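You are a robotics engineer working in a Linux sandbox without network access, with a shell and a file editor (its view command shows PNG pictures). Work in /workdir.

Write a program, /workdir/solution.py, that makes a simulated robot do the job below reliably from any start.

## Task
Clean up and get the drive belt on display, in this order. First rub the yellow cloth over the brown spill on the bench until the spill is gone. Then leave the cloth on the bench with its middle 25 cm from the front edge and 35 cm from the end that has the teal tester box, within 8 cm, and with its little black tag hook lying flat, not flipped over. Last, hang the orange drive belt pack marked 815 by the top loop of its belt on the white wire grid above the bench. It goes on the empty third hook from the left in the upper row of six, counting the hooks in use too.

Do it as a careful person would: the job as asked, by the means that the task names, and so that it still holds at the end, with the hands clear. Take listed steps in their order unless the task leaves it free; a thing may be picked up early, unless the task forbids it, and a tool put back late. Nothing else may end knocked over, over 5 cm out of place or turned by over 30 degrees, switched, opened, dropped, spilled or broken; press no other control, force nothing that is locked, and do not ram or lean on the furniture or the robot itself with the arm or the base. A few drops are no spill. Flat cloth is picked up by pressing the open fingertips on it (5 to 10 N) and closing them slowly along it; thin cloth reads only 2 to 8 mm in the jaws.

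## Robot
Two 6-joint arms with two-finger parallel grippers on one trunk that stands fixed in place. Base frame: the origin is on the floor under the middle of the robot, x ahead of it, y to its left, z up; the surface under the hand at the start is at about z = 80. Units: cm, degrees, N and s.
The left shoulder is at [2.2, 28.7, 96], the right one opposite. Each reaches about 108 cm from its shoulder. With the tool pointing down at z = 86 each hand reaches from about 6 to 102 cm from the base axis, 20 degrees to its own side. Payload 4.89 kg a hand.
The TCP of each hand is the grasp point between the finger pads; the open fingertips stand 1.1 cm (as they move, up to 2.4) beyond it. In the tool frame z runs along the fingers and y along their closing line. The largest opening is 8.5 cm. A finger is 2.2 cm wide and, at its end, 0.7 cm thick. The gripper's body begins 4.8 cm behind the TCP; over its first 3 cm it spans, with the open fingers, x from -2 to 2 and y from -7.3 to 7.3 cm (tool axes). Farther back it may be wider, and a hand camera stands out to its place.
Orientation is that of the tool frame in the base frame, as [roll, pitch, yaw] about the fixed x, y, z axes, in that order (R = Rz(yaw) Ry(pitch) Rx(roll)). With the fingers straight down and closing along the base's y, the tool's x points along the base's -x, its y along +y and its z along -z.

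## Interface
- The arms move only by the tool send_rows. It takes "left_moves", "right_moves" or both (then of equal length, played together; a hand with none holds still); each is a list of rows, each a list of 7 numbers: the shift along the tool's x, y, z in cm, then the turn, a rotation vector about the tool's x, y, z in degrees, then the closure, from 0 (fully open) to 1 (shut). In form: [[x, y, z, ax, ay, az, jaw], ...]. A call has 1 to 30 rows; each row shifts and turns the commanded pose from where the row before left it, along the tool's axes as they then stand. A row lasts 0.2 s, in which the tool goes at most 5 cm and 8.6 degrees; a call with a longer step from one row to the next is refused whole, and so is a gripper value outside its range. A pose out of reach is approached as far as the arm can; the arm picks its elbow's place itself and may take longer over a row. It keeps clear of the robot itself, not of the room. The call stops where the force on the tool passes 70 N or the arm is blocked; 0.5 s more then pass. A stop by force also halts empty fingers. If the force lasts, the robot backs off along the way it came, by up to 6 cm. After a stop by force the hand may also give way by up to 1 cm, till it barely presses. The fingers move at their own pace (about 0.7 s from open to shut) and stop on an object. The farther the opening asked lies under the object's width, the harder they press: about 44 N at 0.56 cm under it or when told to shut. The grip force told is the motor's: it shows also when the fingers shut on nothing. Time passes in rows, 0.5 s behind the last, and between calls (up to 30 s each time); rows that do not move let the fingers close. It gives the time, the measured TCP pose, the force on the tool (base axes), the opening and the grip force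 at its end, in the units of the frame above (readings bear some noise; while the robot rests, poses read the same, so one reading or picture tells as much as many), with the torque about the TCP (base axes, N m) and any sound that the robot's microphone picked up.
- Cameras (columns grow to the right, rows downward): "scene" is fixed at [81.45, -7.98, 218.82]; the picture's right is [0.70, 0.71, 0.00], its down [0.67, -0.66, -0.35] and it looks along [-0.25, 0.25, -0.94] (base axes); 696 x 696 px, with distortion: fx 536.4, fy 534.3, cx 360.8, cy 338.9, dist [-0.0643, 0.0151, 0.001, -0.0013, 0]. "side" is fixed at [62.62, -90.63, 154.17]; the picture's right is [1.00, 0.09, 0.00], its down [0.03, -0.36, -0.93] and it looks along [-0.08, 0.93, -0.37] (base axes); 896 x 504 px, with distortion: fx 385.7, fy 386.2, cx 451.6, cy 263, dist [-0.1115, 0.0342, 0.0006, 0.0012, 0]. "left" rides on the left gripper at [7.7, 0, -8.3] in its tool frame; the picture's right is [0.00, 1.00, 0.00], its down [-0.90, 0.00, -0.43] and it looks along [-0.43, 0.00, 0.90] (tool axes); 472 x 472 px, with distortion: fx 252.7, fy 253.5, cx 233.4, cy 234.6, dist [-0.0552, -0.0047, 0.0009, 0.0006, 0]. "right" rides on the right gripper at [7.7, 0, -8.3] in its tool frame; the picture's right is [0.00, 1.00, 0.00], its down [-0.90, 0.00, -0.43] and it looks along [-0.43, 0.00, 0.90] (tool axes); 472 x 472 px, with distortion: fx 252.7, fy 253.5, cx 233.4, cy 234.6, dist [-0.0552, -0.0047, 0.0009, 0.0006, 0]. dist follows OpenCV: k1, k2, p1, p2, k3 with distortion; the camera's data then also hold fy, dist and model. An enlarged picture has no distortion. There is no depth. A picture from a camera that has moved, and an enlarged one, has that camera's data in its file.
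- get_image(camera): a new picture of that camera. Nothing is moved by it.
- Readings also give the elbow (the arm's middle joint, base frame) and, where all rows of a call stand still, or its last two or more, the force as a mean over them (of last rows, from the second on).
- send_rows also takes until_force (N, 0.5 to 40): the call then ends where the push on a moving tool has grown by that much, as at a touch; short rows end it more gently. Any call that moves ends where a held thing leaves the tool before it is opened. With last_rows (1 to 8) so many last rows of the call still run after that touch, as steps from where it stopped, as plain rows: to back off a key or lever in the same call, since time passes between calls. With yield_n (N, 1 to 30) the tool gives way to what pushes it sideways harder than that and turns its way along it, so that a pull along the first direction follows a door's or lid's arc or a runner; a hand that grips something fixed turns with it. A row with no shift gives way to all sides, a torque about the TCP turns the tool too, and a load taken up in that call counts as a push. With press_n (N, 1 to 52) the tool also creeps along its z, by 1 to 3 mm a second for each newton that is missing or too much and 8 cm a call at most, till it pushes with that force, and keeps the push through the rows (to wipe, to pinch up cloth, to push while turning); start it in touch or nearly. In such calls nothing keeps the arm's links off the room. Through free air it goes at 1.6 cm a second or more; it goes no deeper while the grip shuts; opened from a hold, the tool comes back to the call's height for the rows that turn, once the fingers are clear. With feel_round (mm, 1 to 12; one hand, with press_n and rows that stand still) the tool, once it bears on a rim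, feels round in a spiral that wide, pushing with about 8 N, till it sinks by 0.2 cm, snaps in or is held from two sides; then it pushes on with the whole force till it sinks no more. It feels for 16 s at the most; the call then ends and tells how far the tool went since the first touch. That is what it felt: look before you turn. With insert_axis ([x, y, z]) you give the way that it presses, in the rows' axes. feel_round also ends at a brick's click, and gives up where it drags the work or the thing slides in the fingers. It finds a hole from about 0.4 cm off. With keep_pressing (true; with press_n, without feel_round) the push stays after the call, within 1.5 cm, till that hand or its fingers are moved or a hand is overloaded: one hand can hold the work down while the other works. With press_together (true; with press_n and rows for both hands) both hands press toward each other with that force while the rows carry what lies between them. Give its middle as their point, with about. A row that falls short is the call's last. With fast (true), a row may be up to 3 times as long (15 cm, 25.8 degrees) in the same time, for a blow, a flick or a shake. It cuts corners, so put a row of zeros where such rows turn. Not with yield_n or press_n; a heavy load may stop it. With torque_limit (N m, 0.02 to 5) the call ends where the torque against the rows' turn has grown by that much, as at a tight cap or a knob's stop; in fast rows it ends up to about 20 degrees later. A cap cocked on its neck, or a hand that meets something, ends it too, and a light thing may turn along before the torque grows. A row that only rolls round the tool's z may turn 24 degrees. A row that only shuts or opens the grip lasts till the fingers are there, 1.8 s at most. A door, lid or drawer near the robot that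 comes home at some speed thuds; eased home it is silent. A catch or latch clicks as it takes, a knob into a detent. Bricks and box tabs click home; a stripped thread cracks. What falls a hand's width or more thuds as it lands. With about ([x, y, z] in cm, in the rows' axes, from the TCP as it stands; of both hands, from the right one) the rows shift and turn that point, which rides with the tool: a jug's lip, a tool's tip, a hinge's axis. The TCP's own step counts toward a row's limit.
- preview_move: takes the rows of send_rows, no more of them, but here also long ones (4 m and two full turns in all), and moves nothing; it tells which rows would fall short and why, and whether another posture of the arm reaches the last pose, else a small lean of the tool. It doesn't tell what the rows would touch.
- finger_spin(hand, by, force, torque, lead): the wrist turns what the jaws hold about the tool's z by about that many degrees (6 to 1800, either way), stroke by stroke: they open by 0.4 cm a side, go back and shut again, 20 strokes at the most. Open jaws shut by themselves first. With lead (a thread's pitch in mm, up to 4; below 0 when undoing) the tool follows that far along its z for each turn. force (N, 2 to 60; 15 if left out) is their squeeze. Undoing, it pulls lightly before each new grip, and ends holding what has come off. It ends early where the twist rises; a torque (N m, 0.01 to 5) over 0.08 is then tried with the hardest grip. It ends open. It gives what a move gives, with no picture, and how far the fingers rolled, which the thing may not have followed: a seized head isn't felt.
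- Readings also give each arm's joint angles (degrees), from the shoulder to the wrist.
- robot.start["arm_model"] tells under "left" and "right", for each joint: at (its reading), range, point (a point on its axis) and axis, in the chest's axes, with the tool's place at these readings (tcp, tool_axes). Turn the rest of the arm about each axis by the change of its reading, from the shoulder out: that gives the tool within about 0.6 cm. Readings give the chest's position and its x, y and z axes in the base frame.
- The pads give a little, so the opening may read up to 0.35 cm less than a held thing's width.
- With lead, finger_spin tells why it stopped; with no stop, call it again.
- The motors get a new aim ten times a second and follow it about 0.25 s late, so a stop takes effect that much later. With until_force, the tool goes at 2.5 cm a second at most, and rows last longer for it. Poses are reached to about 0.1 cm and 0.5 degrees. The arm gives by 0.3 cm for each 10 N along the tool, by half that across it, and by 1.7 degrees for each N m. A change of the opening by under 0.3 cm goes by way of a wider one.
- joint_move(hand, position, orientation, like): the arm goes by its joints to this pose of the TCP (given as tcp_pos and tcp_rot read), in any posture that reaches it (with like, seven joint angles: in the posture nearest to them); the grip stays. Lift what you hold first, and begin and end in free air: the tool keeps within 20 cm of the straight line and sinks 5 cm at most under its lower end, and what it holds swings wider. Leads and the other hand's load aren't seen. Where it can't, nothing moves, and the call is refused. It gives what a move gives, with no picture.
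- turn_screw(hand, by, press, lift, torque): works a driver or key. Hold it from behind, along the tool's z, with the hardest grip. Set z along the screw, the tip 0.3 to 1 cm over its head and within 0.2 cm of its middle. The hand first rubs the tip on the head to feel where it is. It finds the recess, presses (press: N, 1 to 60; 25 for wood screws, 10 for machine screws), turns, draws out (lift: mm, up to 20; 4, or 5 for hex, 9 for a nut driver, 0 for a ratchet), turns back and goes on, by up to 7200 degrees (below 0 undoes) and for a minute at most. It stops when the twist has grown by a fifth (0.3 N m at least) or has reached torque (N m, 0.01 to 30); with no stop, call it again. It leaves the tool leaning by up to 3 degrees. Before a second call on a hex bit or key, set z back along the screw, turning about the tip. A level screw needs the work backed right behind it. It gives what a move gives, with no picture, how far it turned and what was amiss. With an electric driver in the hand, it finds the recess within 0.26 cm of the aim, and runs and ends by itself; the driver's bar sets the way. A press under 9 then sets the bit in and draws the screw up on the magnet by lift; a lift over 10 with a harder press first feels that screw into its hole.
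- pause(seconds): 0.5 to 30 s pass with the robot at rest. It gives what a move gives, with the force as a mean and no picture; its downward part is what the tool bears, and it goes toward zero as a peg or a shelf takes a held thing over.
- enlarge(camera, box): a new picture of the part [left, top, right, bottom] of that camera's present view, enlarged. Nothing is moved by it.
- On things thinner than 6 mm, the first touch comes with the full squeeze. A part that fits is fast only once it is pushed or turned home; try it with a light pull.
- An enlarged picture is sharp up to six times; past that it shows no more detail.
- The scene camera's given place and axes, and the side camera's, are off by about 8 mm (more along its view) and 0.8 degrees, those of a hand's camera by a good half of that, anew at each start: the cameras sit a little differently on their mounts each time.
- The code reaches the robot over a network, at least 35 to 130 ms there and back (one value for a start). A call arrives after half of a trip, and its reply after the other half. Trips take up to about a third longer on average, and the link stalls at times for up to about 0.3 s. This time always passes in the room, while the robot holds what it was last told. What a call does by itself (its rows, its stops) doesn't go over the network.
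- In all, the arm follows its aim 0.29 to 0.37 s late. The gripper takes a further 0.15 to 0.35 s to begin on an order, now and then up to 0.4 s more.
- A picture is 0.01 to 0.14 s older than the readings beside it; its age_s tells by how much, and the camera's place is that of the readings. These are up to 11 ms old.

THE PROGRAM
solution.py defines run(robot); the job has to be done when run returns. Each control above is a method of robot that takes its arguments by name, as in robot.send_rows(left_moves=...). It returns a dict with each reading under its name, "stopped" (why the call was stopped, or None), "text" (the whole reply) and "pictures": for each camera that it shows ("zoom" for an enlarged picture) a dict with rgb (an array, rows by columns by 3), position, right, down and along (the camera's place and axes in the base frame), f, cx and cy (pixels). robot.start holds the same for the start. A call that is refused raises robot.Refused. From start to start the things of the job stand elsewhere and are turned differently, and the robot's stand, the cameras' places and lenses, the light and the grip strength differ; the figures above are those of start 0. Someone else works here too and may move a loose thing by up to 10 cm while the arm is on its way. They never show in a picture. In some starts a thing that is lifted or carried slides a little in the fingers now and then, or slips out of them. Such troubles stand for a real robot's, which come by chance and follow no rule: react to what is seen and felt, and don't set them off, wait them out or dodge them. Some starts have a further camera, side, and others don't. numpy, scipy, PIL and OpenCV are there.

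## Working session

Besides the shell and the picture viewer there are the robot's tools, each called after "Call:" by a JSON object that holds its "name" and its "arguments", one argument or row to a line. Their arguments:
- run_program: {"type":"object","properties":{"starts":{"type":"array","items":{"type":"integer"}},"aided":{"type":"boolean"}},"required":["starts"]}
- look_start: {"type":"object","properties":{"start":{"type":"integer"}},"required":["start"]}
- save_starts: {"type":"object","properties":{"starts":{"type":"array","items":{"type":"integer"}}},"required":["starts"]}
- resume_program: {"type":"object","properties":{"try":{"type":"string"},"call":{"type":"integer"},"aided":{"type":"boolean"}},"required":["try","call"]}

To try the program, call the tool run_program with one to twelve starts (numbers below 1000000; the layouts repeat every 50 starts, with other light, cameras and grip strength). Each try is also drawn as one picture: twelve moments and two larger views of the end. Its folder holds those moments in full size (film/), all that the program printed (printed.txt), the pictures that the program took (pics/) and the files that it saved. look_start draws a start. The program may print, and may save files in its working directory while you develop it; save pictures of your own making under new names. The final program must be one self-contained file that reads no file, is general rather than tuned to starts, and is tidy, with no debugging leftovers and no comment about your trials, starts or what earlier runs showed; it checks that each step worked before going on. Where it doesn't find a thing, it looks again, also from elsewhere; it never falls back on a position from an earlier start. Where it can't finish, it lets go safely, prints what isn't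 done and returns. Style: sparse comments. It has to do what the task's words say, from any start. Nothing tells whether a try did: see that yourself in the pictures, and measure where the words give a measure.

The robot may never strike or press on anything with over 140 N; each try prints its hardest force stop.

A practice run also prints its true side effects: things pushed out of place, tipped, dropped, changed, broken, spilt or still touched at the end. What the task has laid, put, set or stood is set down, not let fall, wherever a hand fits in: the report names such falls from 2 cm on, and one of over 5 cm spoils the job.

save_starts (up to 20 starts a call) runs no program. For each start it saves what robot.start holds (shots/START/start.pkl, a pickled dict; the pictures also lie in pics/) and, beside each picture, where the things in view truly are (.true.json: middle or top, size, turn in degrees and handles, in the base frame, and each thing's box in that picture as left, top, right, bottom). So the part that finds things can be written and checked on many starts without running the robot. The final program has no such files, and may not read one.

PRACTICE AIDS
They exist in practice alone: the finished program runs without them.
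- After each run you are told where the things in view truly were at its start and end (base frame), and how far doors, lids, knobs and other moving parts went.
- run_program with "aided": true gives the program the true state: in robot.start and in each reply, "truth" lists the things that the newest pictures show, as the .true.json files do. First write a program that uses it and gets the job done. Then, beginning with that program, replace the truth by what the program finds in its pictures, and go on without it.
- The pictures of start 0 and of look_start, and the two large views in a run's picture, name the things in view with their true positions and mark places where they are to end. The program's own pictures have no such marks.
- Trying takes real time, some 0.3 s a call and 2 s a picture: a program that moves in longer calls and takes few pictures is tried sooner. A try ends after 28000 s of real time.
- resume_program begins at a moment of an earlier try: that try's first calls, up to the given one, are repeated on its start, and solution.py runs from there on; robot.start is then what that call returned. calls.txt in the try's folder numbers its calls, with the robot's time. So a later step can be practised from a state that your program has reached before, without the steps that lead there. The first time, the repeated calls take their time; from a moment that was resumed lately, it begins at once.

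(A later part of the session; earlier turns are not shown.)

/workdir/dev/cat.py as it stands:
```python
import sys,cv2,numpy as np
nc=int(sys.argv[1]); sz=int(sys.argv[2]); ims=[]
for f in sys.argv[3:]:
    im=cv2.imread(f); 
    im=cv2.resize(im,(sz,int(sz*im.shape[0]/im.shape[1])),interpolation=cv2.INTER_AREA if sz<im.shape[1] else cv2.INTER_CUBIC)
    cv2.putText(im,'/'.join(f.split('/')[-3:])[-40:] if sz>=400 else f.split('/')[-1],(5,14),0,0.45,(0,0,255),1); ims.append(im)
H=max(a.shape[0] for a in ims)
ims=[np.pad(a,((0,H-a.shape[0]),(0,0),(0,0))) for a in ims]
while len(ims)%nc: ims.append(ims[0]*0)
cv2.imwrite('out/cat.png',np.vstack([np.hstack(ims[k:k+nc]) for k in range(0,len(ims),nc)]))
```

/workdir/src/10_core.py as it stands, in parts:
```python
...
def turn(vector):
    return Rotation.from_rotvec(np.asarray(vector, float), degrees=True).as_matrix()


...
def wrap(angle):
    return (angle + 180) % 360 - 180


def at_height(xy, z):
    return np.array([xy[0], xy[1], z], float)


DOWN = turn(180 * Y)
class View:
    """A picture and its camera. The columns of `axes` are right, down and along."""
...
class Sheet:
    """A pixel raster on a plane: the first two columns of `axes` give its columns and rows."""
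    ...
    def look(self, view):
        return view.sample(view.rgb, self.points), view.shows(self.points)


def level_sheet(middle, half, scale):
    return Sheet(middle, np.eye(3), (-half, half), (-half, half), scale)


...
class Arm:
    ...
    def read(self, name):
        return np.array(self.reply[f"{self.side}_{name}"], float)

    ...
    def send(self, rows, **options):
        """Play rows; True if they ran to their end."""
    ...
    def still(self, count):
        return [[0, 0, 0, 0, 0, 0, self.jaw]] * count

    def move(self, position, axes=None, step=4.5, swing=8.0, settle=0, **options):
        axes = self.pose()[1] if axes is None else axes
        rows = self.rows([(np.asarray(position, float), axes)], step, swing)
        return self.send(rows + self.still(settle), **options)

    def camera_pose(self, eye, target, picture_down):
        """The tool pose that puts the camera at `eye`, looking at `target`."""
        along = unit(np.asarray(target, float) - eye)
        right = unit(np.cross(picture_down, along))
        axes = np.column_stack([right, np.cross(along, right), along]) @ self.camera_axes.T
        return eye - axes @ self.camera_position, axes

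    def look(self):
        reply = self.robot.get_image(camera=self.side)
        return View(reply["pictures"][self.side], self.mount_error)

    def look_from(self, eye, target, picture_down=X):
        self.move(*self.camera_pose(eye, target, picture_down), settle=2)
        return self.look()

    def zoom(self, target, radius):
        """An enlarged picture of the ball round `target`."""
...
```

View /workdir/out/cat.png

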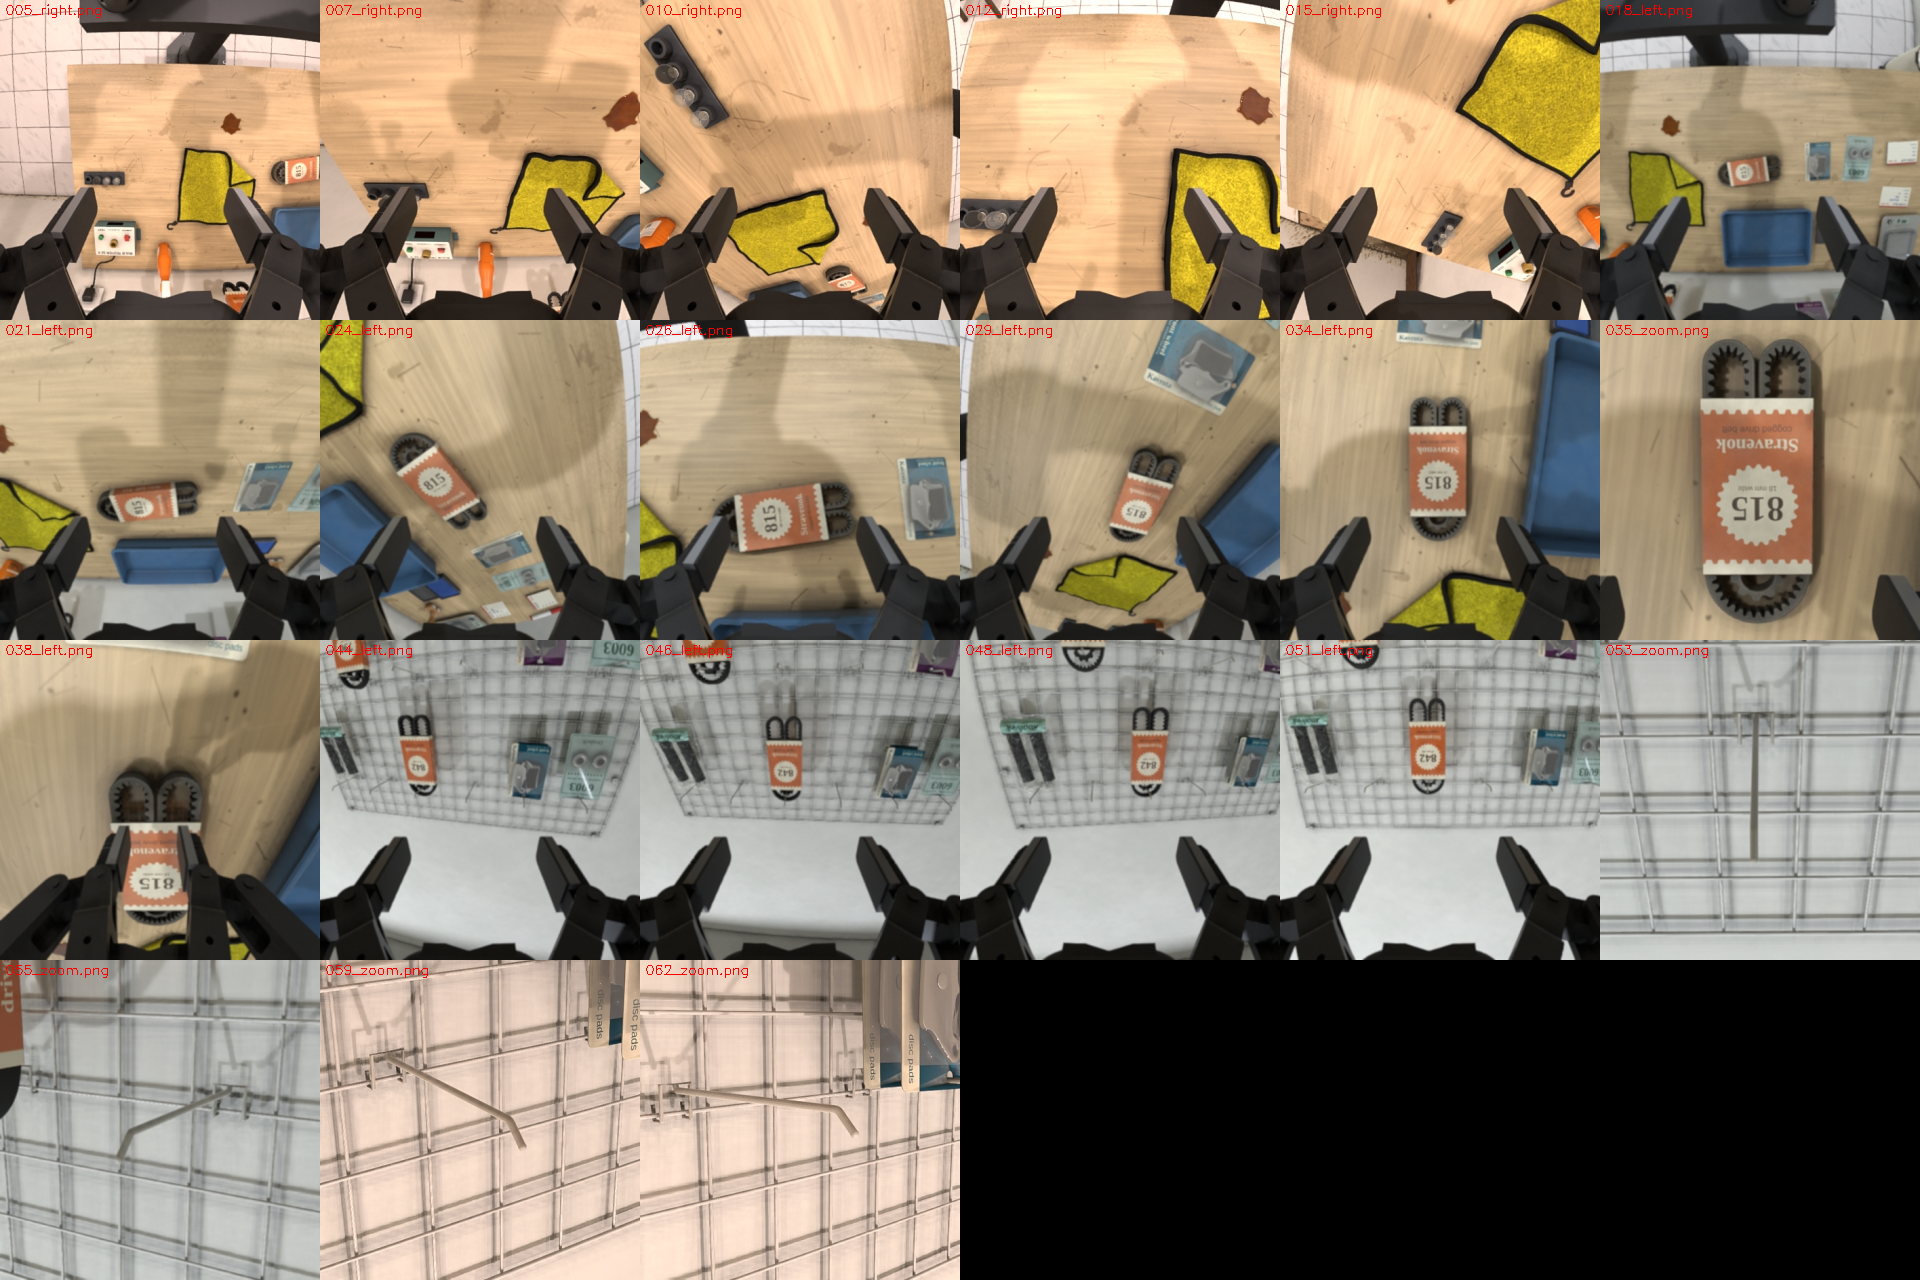

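```bash
cd /workdir; cat > src/20_calib.py <<'E'


# ---------------------------------------------------------------- colours and calibration

def logs(rgb, blur=0.8):
    """Channels: log red/green, log green/blue, log brightness."""
    r, g, b = np.moveaxis(np.log(cv2.GaussianBlur(rgb.astype(np.float32), (0, 0), blur) + 4), -1, 0)
    return np.stack([r - g, g - b, (r + g) / 2], -1)


def wood_colour(views, middle):
    """The commonest colour of the bench, as this camera renders it."""
    sheet = level_sheet(middle, 25, 2)
    found = np.concatenate([logs(rgb)[shown] for rgb, shown in map(sheet.look, views)])
    colour = np.median(found, 0)
    for _ in range(4):
        colour = np.median(found[np.linalg.norm((found - colour)[:, :2], axis=1) < 0.12], 0)
    return colour


def is_wood(tone):
    """`tone` is `logs` less the wood's colour."""
    return (np.abs(tone[..., 0]) < 0.09) & (np.abs(tone[..., 1]) < 0.16) & (tone[..., 2] > -0.9)


def disc(radius):
    return cv2.getStructuringElement(cv2.MORPH_ELLIPSE, (2 * int(radius) + 1,) * 2)


def grow(mask, radius):
    return cv2.dilate(mask.astype(np.uint8), disc(radius)).astype(bool)


def shrink(mask, radius):
    return cv2.erode(mask.astype(np.uint8), disc(radius), borderValue=0).astype(bool)


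def peak(score):
    """Column and row of the highest score, to a fraction of a pixel."""
    row, column = np.unravel_index(np.argmax(score), score.shape)
    place = np.array([column, row], float)
    for k, (line, i) in enumerate(((score[row], column), (score[:, column], row))):
        if 0 < i < len(line) - 1:
            place[k] += (line[i + 1] - line[i - 1]) / (2 * (2 * line[i] - line[i - 1] - line[i + 1]) + 1e-9)
    return place


def match_grain(views, sheet, wood, reach):
    """Marks in the wood seen in two views: (view, view, points in the first, in the second)."""
    half, reach = 11, int(reach * sheet.scale)
    grains, areas = [], []
    for view in views:
        rgb, shown = sheet.look(view)
        tone = logs(rgb, 1.0) - wood
        grains.append(tone[..., 2] - cv2.GaussianBlur(tone[..., 2], (0, 0), 3.5))
        area = shrink(grow(is_wood(tone), 2) & shown, half + 4)
        areas.append(area & shrink(np.ones_like(area), half + reach + 1))
    matches = []
    for i in range(len(views)):
        for j in range(i):
            both = (areas[i] & areas[j]).astype(np.uint8)
            corners = cv2.goodFeaturesToTrack(grains[i], 120, 0.004, 10, mask=both, blockSize=9)
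            pairs = []
            for c, r in [] if corners is None else corners[:, 0].astype(int):
                wide = half + reach
                score = cv2.matchTemplate(grains[j][r - wide:r + wide + 1, c - wide:c + wide + 1],
                                          grains[i][r - half:r + half + 1, c - half:c + half + 1],
                                          cv2.TM_CCOEFF_NORMED)
                if score.max() > 0.72:
                    pairs.append([(c, r), np.add((c, r), peak(score) - reach)])
            if pairs:
                matches.append((i, j, *sheet.place(np.swapaxes(pairs, 0, 1))))
    return matches


def calibrate(pictures, middle):
    """The camera's error on its mount and the bench's height, from views of the wood grain.

    Also returns how many marks agree with them, and the wood's colour.
    """
    guess = np.append(np.zeros(6), middle[2])
    wood = wood_colour([View(p) for p in pictures], middle)
    for reach, tolerance in ((3.0, 0.15), (0.6, 0.05), (0.4, 0.03)):
        views = [View(p, guess[:6]) for p in pictures]
        matches = match_grain(views, level_sheet(at_height(middle, guess[6]), 38, 8), wood, reach)
        if not matches:
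            return guess[:6], guess[6], 0, wood
        rays = [[(k, (points - views[k].position) @ views[k].axes)
                 for k, points in ((i, a), (j, b))] for i, j, a, b in matches]

        def misses(x):
            moved = [View(p, x[:6]) for p in pictures]

            def on_bench(k, local):
                origin, ray = moved[k].position, local @ moved[k].axes.T
                return origin[:2] + ray[:, :2] * (x[6] - origin[2]) / ray[:, 2:]

            return np.concatenate([on_bench(*a) - on_bench(*b) for a, b in rays])

        guess = least_squares(lambda x: np.append(misses(x), 0.02 * x[:6]), guess,
                              loss="cauchy", f_scale=tolerance).x
    return guess[:6], guess[6], int((np.linalg.norm(misses(guess), axis=1) < 0.08).sum()), wood
E
cat > dev/lib.py <<'E'
import glob,pickle,time,sys,json
for f in sorted(glob.glob('/workdir/src/*.py')): exec(compile(open(f).read(),f,'exec'))
np.set_printoptions(precision=2,suppress=True,linewidth=160)
def show(ims,name='o',nc=None,sz=None):
    out=[]
    for im in ims:
        im=np.asarray(im)
        if im.dtype==bool: im=im.astype(np.uint8)*255
        if im.dtype!=np.uint8: im=(255*(im-im.min())/(np.ptp(im)+1e-9)).astype(np.uint8)
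        if im.ndim==2: im=np.dstack([im]*3)
        if sz: im=cv2.resize(im,(sz,int(sz*im.shape[0]/im.shape[1])),interpolation=cv2.INTER_AREA if sz<im.shape[1] else cv2.INTER_CUBIC)
        out.append(im)
    H=max(a.shape[0] for a in out);W=max(a.shape[1] for a in out); nc=nc or len(out)
    out=[np.pad(a,((0,H-a.shape[0]+2),(0,W-a.shape[1]+2),(0,0))) for a in out]
    while len(out)%nc: out.append(out[0]*0)
    cv2.imwrite(f'/workdir/out/{name}.png',np.vstack([np.hstack(out[k:k+nc]) for k in range(0,len(out),nc)])[:,:,::-1])
E
cat > dev/t_cal.py <<'E'
from lib import *
for f in sorted(glob.glob(sys.argv[1]+'/data.pkl')):
    D=pickle.load(open(f,'rb'))
    for side,s in (('left',1),('right',-1)):
        t=time.time()
        pics=D['over'+side]+D['cal'+side]
        e,z,n,w=calibrate(pics,np.array([60,28*s,80.]))
        print(f,side,e,round(z,2),n,w,round(time.time()-t,1))
        D['e'+side]=e; D['z'+side]=z; D['wood'+side]=w
        if len(sys.argv)>2:
            for k in range(5):
                e2,z2,n,_=calibrate(pics[:k]+pics[k+1:],np.array([60,28*s,80.])); print('    ',e2-e,round(z2,2),n)
    pickle.dump(D,open(f,'wb'))
E
python3 dev/t_cal.py 'runs/010*' 1
```

```text
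runs/010_start0/data.pkl left [ 0.17  0.52  0.84 -0.1   0.22  0.32] 79.95 728 [0.15 0.29 5.03] 3.6
     [ 0.02  0.06  0.03  0.1  -0.04  0.06] 79.97 401
     [-0.    0.    0.    0.    0.01 -0.05] 79.94 477
     [-0.01 -0.   -0.01 -0.    0.01  0.03] 79.96 439
     [ 0.    0.03  0.02  0.01 -0.01  0.01] 80.0 392
     [-0.   -0.   -0.01 -0.01  0.   -0.01] 79.95 460
runs/010_start0/data.pkl right [-0.13  0.25  0.38 -0.11  0.18 -0.21] 79.96 978 [0.16 0.31 5.05] 3.8
     [ 0.11  0.06  0.04  0.11 -0.16  0.17] 79.97 580
     [ 0.    0.    0.    0.01 -0.   -0.05] 79.96 620
     [-0.01 -0.   -0.   -0.01  0.01  0.13] 79.97 579
     [ 0.    0.03  0.04  0.01  0.01 -0.09] 80.01 556
     [ 0.   -0.   -0.   -0.01  0.    0.05] 79.96 617
runs/010_start27/data.pkl left [-0.68 -0.53 -0.32  0.38  0.18 -0.03] 79.94 870 [0.09 0.18 5.15] 4.4
     [-0.03  0.02  0.16  0.03  0.06 -0.06] 79.93 549
     [ 0.02 -0.    0.01  0.   -0.03 -0.01] 79.93 476
     [-0.01 -0.01 -0.01 -0.    0.01 -0.05] 79.95 527
     [ 0.    0.06 -0.04  0.04 -0.    0.06] 80.01 544
     [-0.02  0.01 -0.01 -0.    0.02 -0.04] 79.95 525
runs/010_start27/data.pkl right [ 0.27  0.05 -0.91  0.54  0.23 -0.71] 79.95 1035 [0.1  0.19 5.09] 3.6
     [-0.04 -0.01 -0.12 -0.02  0.05 -0.04] 79.95 620
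     [ 0.01  0.    0.02  0.01 -0.01 -0.04] 79.92 636
     [ 0.02  0.   -0.03 -0.    0.   -0.01] 79.96 617
     [-0.01  0.07 -0.02  0.04  0.01  0.05] 80.02 590
     [-0.02 -0.   -0.02 -0.01 -0.    0.04] 79.96 631
runs/010_start8/data.pkl left [ 0.32 -0.26  0.44 -0.1   0.21  0.12] 80.02 793 [0.11 0.22 5.13] 4.0
     [ 0.02  0.03  0.08  0.06 -0.04  0.03] 80.02 513
     [-0.02  0.    0.01  0.    0.03 -0.05] 80.02 431
     [ 0.01  0.    0.   -0.02 -0.01  0.15] 80.02 416
     [-0.    0.05 -0.    0.03  0.01 -0.06] 80.07 473
     [ 0.01 -0.02  0.02 -0.02 -0.02  0.03] 80.02 524
runs/010_start8/data.pkl right [-0.24  0.18  0.61 -0.56  0.31 -0.37] 79.95 970 [0.24 0.29 5.37] 4.0
     [ 0.06  0.05  0.18  0.1  -0.1   0.08] 79.94 531
     [-0.    0.    0.02  0.01  0.   -0.01] 79.93 610
     [ 0.   -0.01 -0.   -0.02  0.01  0.08] 79.95 584
     [ 0.01  0.1  -0.03  0.07  0.   -0.1 ] 80.06 597
     [-0.01 -0.01 -0.01 -0.02  0.   -0.01] 79.95 590
```

```bash
cd /workdir; cat > dev/t_geo.py <<'E'
from lib import *
ims=[];hk=[]
for f in sorted(glob.glob('runs/010*/data.pkl')):
    D=pickle.load(open(f,'rb')); T=D['truth']; P=T['815 drive belt pack']
    v=View(D['pack'][1],D['eleft'])
    ax=turn(P['yaw']*Z)
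    sh=Sheet(at_height(P['centre'],82.1),ax@np.diag([1,-1,-1]),(-6,6),(-12,12),40)
    im=sh.look(v)[0].copy()
    for k in range(-12,13):
        cv2.line(im,(0,(k+12)*40),(30 if k else 480,(k+12)*40),(0,255,255),1); cv2.line(im,(225,(k+12)*40),(255,(k+12)*40),(0,255,255),1)
        cv2.line(im,((k+6)*40,0),((k+6)*40,960 if k==0 else 20),(0,255,255),1)
    ims.append(im)
    h=np.array(T['third upper bench hook']['top'])
    for p,e in [(D['hookL'][1],D['eleft'])]+[(p,D['eright']) for p in D['hookR']]:
        v=View(p,e)
        sh=Sheet(h,np.column_stack([X,-Z,Y]),(-8,7),(-2,4),40)
        im=sh.look(v)[0].copy()
        for k in range(-8,8):
            cv2.line(im,((k+8)*40,0),((k+8)*40,240 if k==0 else 20),(0,0,255),1); cv2.line(im,(0,(k+2)*40),(600 if k==0 else 20,(k+2)*40),(0,0,255),1)
        hk.append(im)
show(ims,'o'); show(hk,'o2',nc=3)
E
python3 dev/t_geo.py
```

```text
(no output)
```

View /workdir/out/o.png

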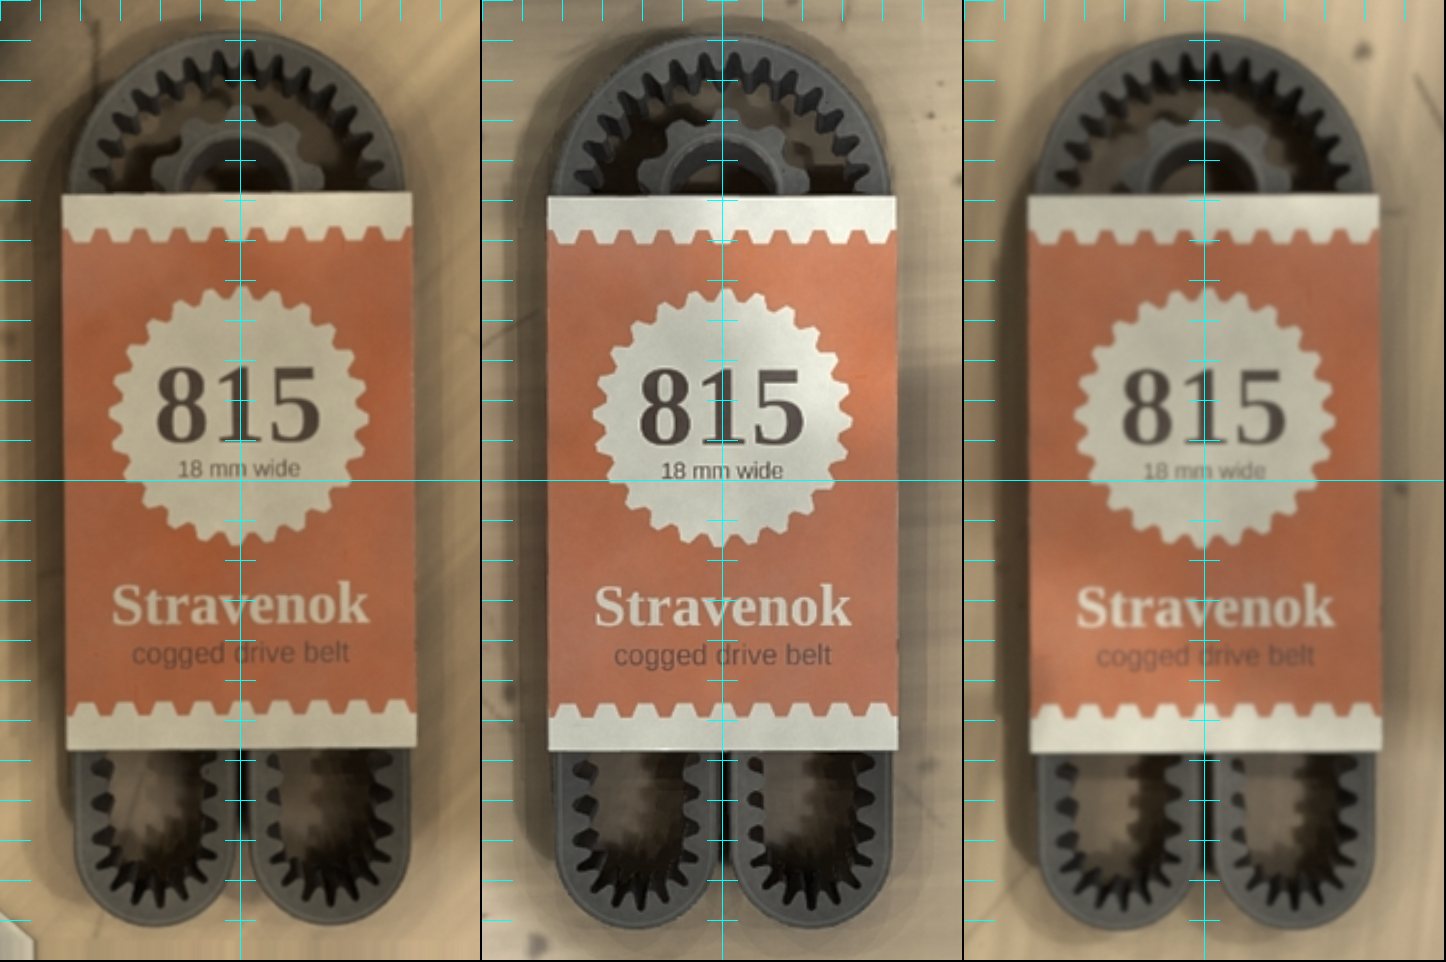

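View /workdir/out/o2.png

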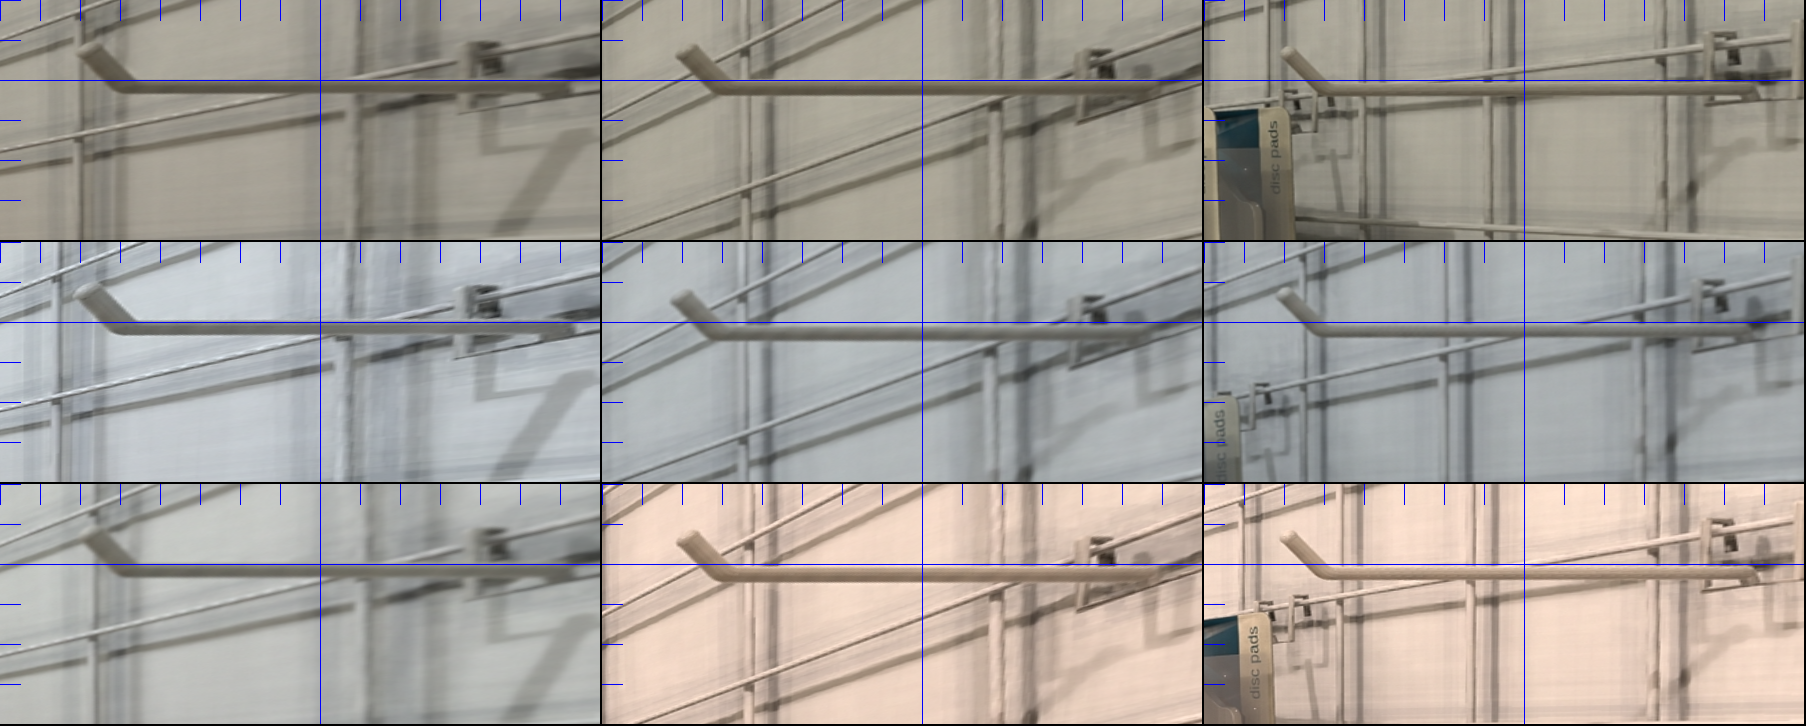

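```bash
cd /workdir; cat > dev/path.py <<'E'
import numpy as np
# best hole-centre height and tilt for each position along the hook (bend at 0)
t=np.linspace(0,1,40); H=np.vstack([np.c_[-0.9*t,0.9*t],np.c_[np.linspace(0,8,300),np.zeros(300)]]); r=0.18
def margin(x,z,th):
    a=np.radians(th); v=np.array([np.sin(a),np.cos(a)]); n=np.array([np.cos(a),-np.sin(a)])
    d=H-[x,z]; pv=d@v; pn=np.abs(d@n)
    low=np.hypot(np.maximum(pn-1.1,0),np.maximum(pv+0.71,0)).min()-r
    top=np.hypot(np.maximum(pn-0.9,0),np.maximum(0.71-pv,0)).min()-r
    return min(low,top)
if __name__=='__main__':
  for x in np.arange(-2.5,2.01,0.25):
    for ths in ([0,5,10,15,20,25,30],[20]):
        b=max((margin(x,z,th),z,th) for th in ths for z in np.arange(-0.3,1.8,0.03))
        print(x,np.round(b,2),end='   ')
    print()
E
python3 dev/path.py
cat > dev/tail_hang.py <<'E'

import pickle, time
def brief(a,t=''):
    r=a.reply;h=a.side
    print(t,r['time'],r[h+'_tcp_pos'],'j',r[h+'_joint angles'],'F',r[h+'_ft_force'],'M',r[h+'_moment'],'gap',r[h+'_finger_gap'],r[h+'_finger_force'],(r['stopped'] or '')[:90],[l[:200] for l in r['text'].split('\n') if not l.startswith(('left_','right_','chest','time','stopped')) and 'allow a turn' not in l] or '')
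def run(robot):
    T={t['name']:t for t in robot.start['truth']}
    L,R=Arm(robot,'left'),Arm(robot,'right')
    def tr(cam='scene'):
        print([t for t in robot.get_image(camera=cam)['truth'] if '815' in t['name']])
    c=np.array(T['815 drive belt pack']['centre']); yaw=wrap(T['815 drive belt pack']['yaw']+90); up=turn(yaw*Z)@X
    g=c-8.35*up; A=turn(yaw*Z)@DOWN
    L.jaw=0.58
    L.move(g+[0,0,15],turn(yaw/2*Z)@DOWN)
    L.move(at_height(g,86),A,settle=2); L.move(at_height(g,86),A,settle=2); brief(L,'above')
    L.move(at_height(g,82.6),A,step=0.5,until_force=5,settle=1); brief(L,'down'); L.look()
    L.jaw=1; L.send(L.still(3)); brief(L,'shut'); L.look()
    L.move(at_height(g,100),A,step=2.5); brief(L,'lift'); L.look(); tr()
    L.reply=robot.pause(seconds=1); brief(L,'pause')
    L.move([50,22,105],DOWN); brief(L,'round')
    L.move([52,22,120],turn(-90*Y)@DOWN); brief(L,'up'); tr()
    L.move([52,15,120],turn(20*Z)@turn(-90*Y)@DOWN); brief(L,'up'); 
    R.look_from(np.array([74,-16,128.]),[53,15,128],Z); R.zoom(np.array([53,15,128.]),13)
    bend=np.array(T['third upper bench hook']['top'])+[-4.95,0,-0.18]
    R.move([50,-30,125],turn(-60*Y)@DOWN)
    R.move(*R.camera_pose(bend+[-30,-26,-12],bend,Z),settle=2); brief(R,'station')
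    R.zoom(bend,7)
    hole=np.array([-(8.35+7.83),0,1.5])
    def pose(x,z,th):
        A=turn((th-90)*Y)@DOWN
        return bend+[x,0,z]-A@hole,A
    for k in range(2): L.move(*pose(-4.5,2.0,22),settle=2)
    brief(L,'before'); R.zoom(bend+[-6,0,-5],11); tr('right')
    for w in [(-2,1.15,22),(-0.25,0.3,22),(0.5,0.1,15),(1.5,0,5),(4.5,0,0)]:
        L.move(*pose(*w),step=0.4,swing=2,until_force=5); brief(L,str(w)); R.zoom(bend,5)
    L.move(*pose(4.5,-1.2,0),step=0.15,until_force=3); brief(L,'lower')
    L.reply=robot.pause(seconds=1); brief(L,'pause')
    L.jaw=0.58; L.send(L.still(4)); brief(L,'open'); tr('right')
    p,A=L.pose(); L.move(p-8*X,A,step=1); brief(L,'back')
    L.move(p-25*X,A); R.zoom(bend+[4,0,-8],14); tr('right')
E
cat src/10_core.py dev/tail_hang.py > solution.py
```

```text
-2.5 [ 0.88  1.71 30.  ]   -2.5 [ 0.8   1.38 20.  ]   
-2.25 [ 0.7   1.59 30.  ]   -2.25 [ 0.64  1.32 20.  ]   
-2.0 [ 0.57  1.5  30.  ]   -2.0 [ 0.52  1.26 20.  ]   
-1.75 [ 0.5   1.35 30.  ]   -1.75 [ 0.44  1.11 20.  ]   
-1.5 [ 0.45  1.17 30.  ]   -1.5 [ 0.38  0.96 20.  ]   
-1.25 [ 0.41  0.96 30.  ]   -1.25 [ 0.31  0.81 20.  ]   
-1.0 [ 0.38  0.78 30.  ]   -1.0 [ 0.26  0.66 20.  ]   
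-0.75 [ 0.36  0.63 30.  ]   -0.75 [ 0.25  0.57 20.  ]   
-0.5 [ 0.36  0.48 30.  ]   -0.5 [ 0.25  0.48 20.  ]   
-0.25 [ 0.34  0.36 30.  ]   -0.25 [ 0.25  0.39 20.  ]   
0.0 [ 0.31  0.24 25.  ]   0.0 [ 0.28  0.27 20.  ]   
0.25 [ 0.3   0.15 20.  ]   0.25 [ 0.3   0.15 20.  ]   
0.5 [ 0.33  0.06 15.  ]   0.5 [ 0.27  0.09 20.  ]   
0.75 [0.37 0.09 5.  ]   0.75 [ 0.22  0.06 20.  ]   
1.0 [ 0.44 -0.    5.  ]   1.0 [ 0.18 -0.   20.  ]   
1.25 [ 0.53 -0.    0.  ]   1.25 [ 0.14 -0.03 20.  ]   
1.5 [ 0.53 -0.    0.  ]   1.5 [ 0.14 -0.03 20.  ]   
1.75 [ 0.53 -0.    0.  ]   1.75 [ 0.14 -0.03 20.  ]   
2.0 [ 0.53 -0.    0.  ]   2.0 [ 0.14 -0.03 20.  ]   
```

Call:
{"name": "run_program", "arguments": {
  "starts": [27],
  "aided": true
}}

```text
start 27: the program ran to its end; ended at 60 s after 43 calls; force stops 0; side effects: none; picture: runs/011_start27/film.png
truly, at the start (base frame, cm): microfibre cloth middle [79.0, -11.0, 80.5]; bench top top [75.0, 15.0, 80.0], turned -180.0 degrees; 815 drive belt pack middle [65.2, 31.0, 81.1], turned -94.0 degrees; third upper bench hook top [108.0, 22.5, 143.0], turned -90.0 degrees
truly, at the end (base frame, cm): microfibre cloth middle [79.0, -11.0, 80.5]; bench top top [75.0, 15.0, 80.0], turned -180.0 degrees; 815 drive belt pack middle [106.6, 22.5, 134.5], turned -91.0 degrees; third upper bench hook top [108.0, 22.5, 143.0], turned -90.0 degrees; 842 drive belt pack middle [108.0, 7.5, 134.1], turned -90.0 degrees; front brake pad pack middle [106.9, 37.7, 136.3], turned -88.0 degrees; front brake pad pack middle [110.0, 37.7, 136.3], turned -92.0 degrees; rear brake pad pack middle [106.9, 37.7, 106.3], turned -87.0 degrees; hand grip pack middle [109.0, -22.5, 133.7], turned -90.0 degrees; bearing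 pack middle [108.7, 52.4, 134.9], turned -89.0 degrees; 790 drive belt pack middle [107.5, -7.5, 104.8], turned -90.0 degrees
truly, parts that move: plugs drawer slides from 0 (shut) to 330 (open) mm: 0 at the start, 0 to 0 on the way, 0 at the end; brakes drawer slides from 0 (shut) to 330 (open) mm: 0 at the start, 0 to 0 on the way, 0 at the end
137.5, 227.1, 105.3, 0.2] F [-0.5, -1.0, -1.1] M [-0.03, 0.01, 0.0] gap 2.24 26.1  
[{'name': '815 drive belt pack', 'centre': [53.7, 22.2, 128.4], 'size': [8.7, 22.5, 2.2], 'yaw': -90.0, 'tilt': 90, 'foot_top_z': [117.2, 139.7]}]
up 20.2 [51.98, 14.95, 119.98] j [38.2, 15.6, 0.0, 117.6, 222.7, 148.2, 0.4] F [-0.6, 0.4, -0.8] M [-0.02, 0.04, 0.01] gap 2.24 25.9  
station 31.9 [80.24, 2.55, 136.95] j [15.0, 29.4, 0.0, 63.7, 173.0, 64.4, -4.2] F [0.0, -1.1, 0.1] M [0.01, 0.04, -0.01] gap 8.53 0.0  
before 36.7 [91.07, 22.45, 130.34] j [5.6, 30.2, 0.0, 63.8, 162.1, 95.3, 2.3] F [0.3, -0.1, -0.7] M [-0.02, 0.09, -0.01] gap 2.17 25.8  
[{'name': '815 drive belt pack', 'centre': [95.6, 22.4, 137.3], 'size': [8.7, 22.5, 2.2], 'yaw': -90.0, 'tilt': 68, 'foot_top_z': [126.4, 148.1]}]
(-2, 1.15, 22) 39.1 [93.52, 22.59, 129.7] j [5.1, 33.7, 0.0, 58.9, 160.4, 94.5, 2.0] F [0.4, 0.1, -1.0] M [0.03, 0.02, 0.0] gap 2.17 25.7  
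(-0.25, 0.3, 22) 41.3 [95.45, 22.53, 128.67] j [5.1, 36.9, 0.0, 55.2, 160.0, 94.4, 2.0] F [-0.3, 0.1, -1.2] M [-0.02, 0.08, -0.01] gap 2.17 25.6  
(0.5, 0.1, 15) 43.7 [97.86, 22.5, 127.7] j [5.1, 41.7, 0.0, 53.3, 169.9, 95.2, 1.2] F [-0.3, 0.2, -1.1] M [-0.05, 0.06, 0.02] gap 2.17 25.7  
(1.5, 0, 5) 46.6 [101.64, 22.51, 126.82] j [4.8, 51.0, 0.0, 44.6, 180.7, 94.7, 0.5] F [0.2, 0.1, -1.6] M [0.01, 0.03, 0.03] gap 2.17 26.1  
(4.5, 0, 0) 49.2 [104.37, 22.5, 126.76] j [4.7, 57.9, 0.0, 33.6, 179.8, 94.7, 0.0] F [1.0, -0.9, 0.9] M [0.0, -0.06, 0.04] gap 2.1 25.6 stopped in row 9 (left hand): the force on the tool changed by as much as was asked; the c 
lower 50.9 [104.47, 22.46, 126.73] j [4.7, 58.4, 0.0, 33.0, 180.1, 94.7, 0.0] F [1.1, -0.7, 0.6] M [-0.01, 0.03, 0.0] gap 2.1 25.5 stopped in row 4 (left hand): the force on the tool changed by as much as was asked; the c 
pause 52.5 [104.39, 22.5, 126.72] j [4.7, 58.1, 0.0, 33.4, 180.1, 94.7, 0.0] F [0.7, -0.4, 2.8] M [0.04, 0.15, 0.01] gap 2.1 25.4  
open 55.4 [104.41, 22.5, 126.69] j [4.7, 58.2, 0.0, 33.4, 180.2, 94.7, 0.0] F [0.5, 1.1, -0.9] M [-0.02, 0.02, -0.02] gap 3.62 0.1  
[{'name': '815 drive belt pack', 'centre': [106.5, 22.5, 134.5], 'size': [8.7, 22.5, 2.2], 'yaw': -90.0, 'tilt': 90, 'foot_top_z': [123.2, 145.7]}]
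back 58.0 [96.42, 22.42, 126.59] j [5.3, 43.9, 0.0, 60.1, 192.6, 95.3, 0.0] F [-0.2, 0.5, -1.3] M [-0.01, 0.0, -0.01] gap 3.62 0.1  
[{'name': '815 drive belt pack', 'centre': [106.6, 22.5, 134.5], 'size': [8.7, 22.5, 2.2], 'yaw': -91.0, 'tilt': 90, 'foot_top_z': [123.2, 145.7]}]
```

```bash
cd /workdir; d=$(ls -d runs/*/ | tail -1); cat $d/printed.txt | head -12;  python3 dev/cat.py 5 380 $(ls $d/pics/*.png | grep -v -e 000_ -e scene)
```

```text
above 5.5 [56.89, 31.64, 86.06] j [-3.4, 15.6, 0.0, 117.2, 132.9, 90.2, -7.5] F [0.7, 0.2, 0.7] M [-0.01, 0.0, -0.01] gap 3.57 0.1  
down 7.9 [56.8, 31.64, 82.63] j [-3.5, 19.3, 0.0, 119.0, 138.2, 89.9, -7.4] F [0.0, 0.3, 0.2] M [0.02, 0.04, 0.03] gap 3.57 0.2  
shut 9.8 [56.79, 31.64, 82.63] j [-3.5, 19.3, 0.0, 119.1, 138.3, 89.8, -7.4] F [0.5, 0.6, -0.4] M [-0.01, 0.06, 0.0] gap 2.24 25.6  
lift 12.2 [56.83, 31.54, 99.95] j [-3.4, 5.0, 0.0, 106.1, 110.8, 89.9, -7.2] F [0.2, 0.1, -1.6] M [-0.01, 0.13, -0.03] gap 2.24 25.8  
[{'name': '815 drive belt pack', 'centre': [65.2, 30.9, 98.4], 'size': [8.7, 22.5, 2.2], 'yaw': -94.0, 'tilt': 0, 'foot_top_z': [97.2, 99.6]}]
pause 14.1 [56.83, 31.52, 99.97] j [-3.4, 5.0, 0.0, 106.1, 110.8, 89.9, -7.2] F [-1.1, 0.5, -1.5] M [0.01, 0.11, 0.03] gap 2.24 25.7  
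round 15.5 [49.9, 21.93, 104.92] j [8.6, -2.3, 0.0, 106.1, 104.0, 90.2, 8.5] F [0.5, 0.1, -0.7] M [0.0, 0.09, 0.01] gap 2.24 26.0  
up 18.7 [52.08, 22.19, 120.01] j [15.2, -0.6, 0.0, 137.5, 227.1, 105.3, 0.2] F [-0.5, -1.0, -1.1] M [-0.03, 0.01, 0.0] gap 2.24 26.1  
[{'name': '815 drive belt pack', 'centre': [53.7, 22.2, 128.4], 'size': [8.7, 22.5, 2.2], 'yaw': -90.0, 'tilt': 90, 'foot_top_z': [117.2, 139.7]}]
up 20.2 [51.98, 14.95, 119.98] j [38.2, 15.6, 0.0, 117.6, 222.7, 148.2, 0.4] F [-0.6, 0.4, -0.8] M [-0.02, 0.04, 0.01] gap 2.24 25.9  
station 31.9 [80.24, 2.55, 136.95] j [15.0, 29.4, 0.0, 63.7, 173.0, 64.4, -4.2] F [0.0, -1.1, 0.1] M [0.01, 0.04, -0.01] gap 8.53 0.0  
before 36.7 [91.07, 22.45, 130.34] j [5.6, 30.2, 0.0, 63.8, 162.1, 95.3, 2.3] F [0.3, -0.1, -0.7] M [-0.02, 0.09, -0.01] gap 2.17 25.8  
```

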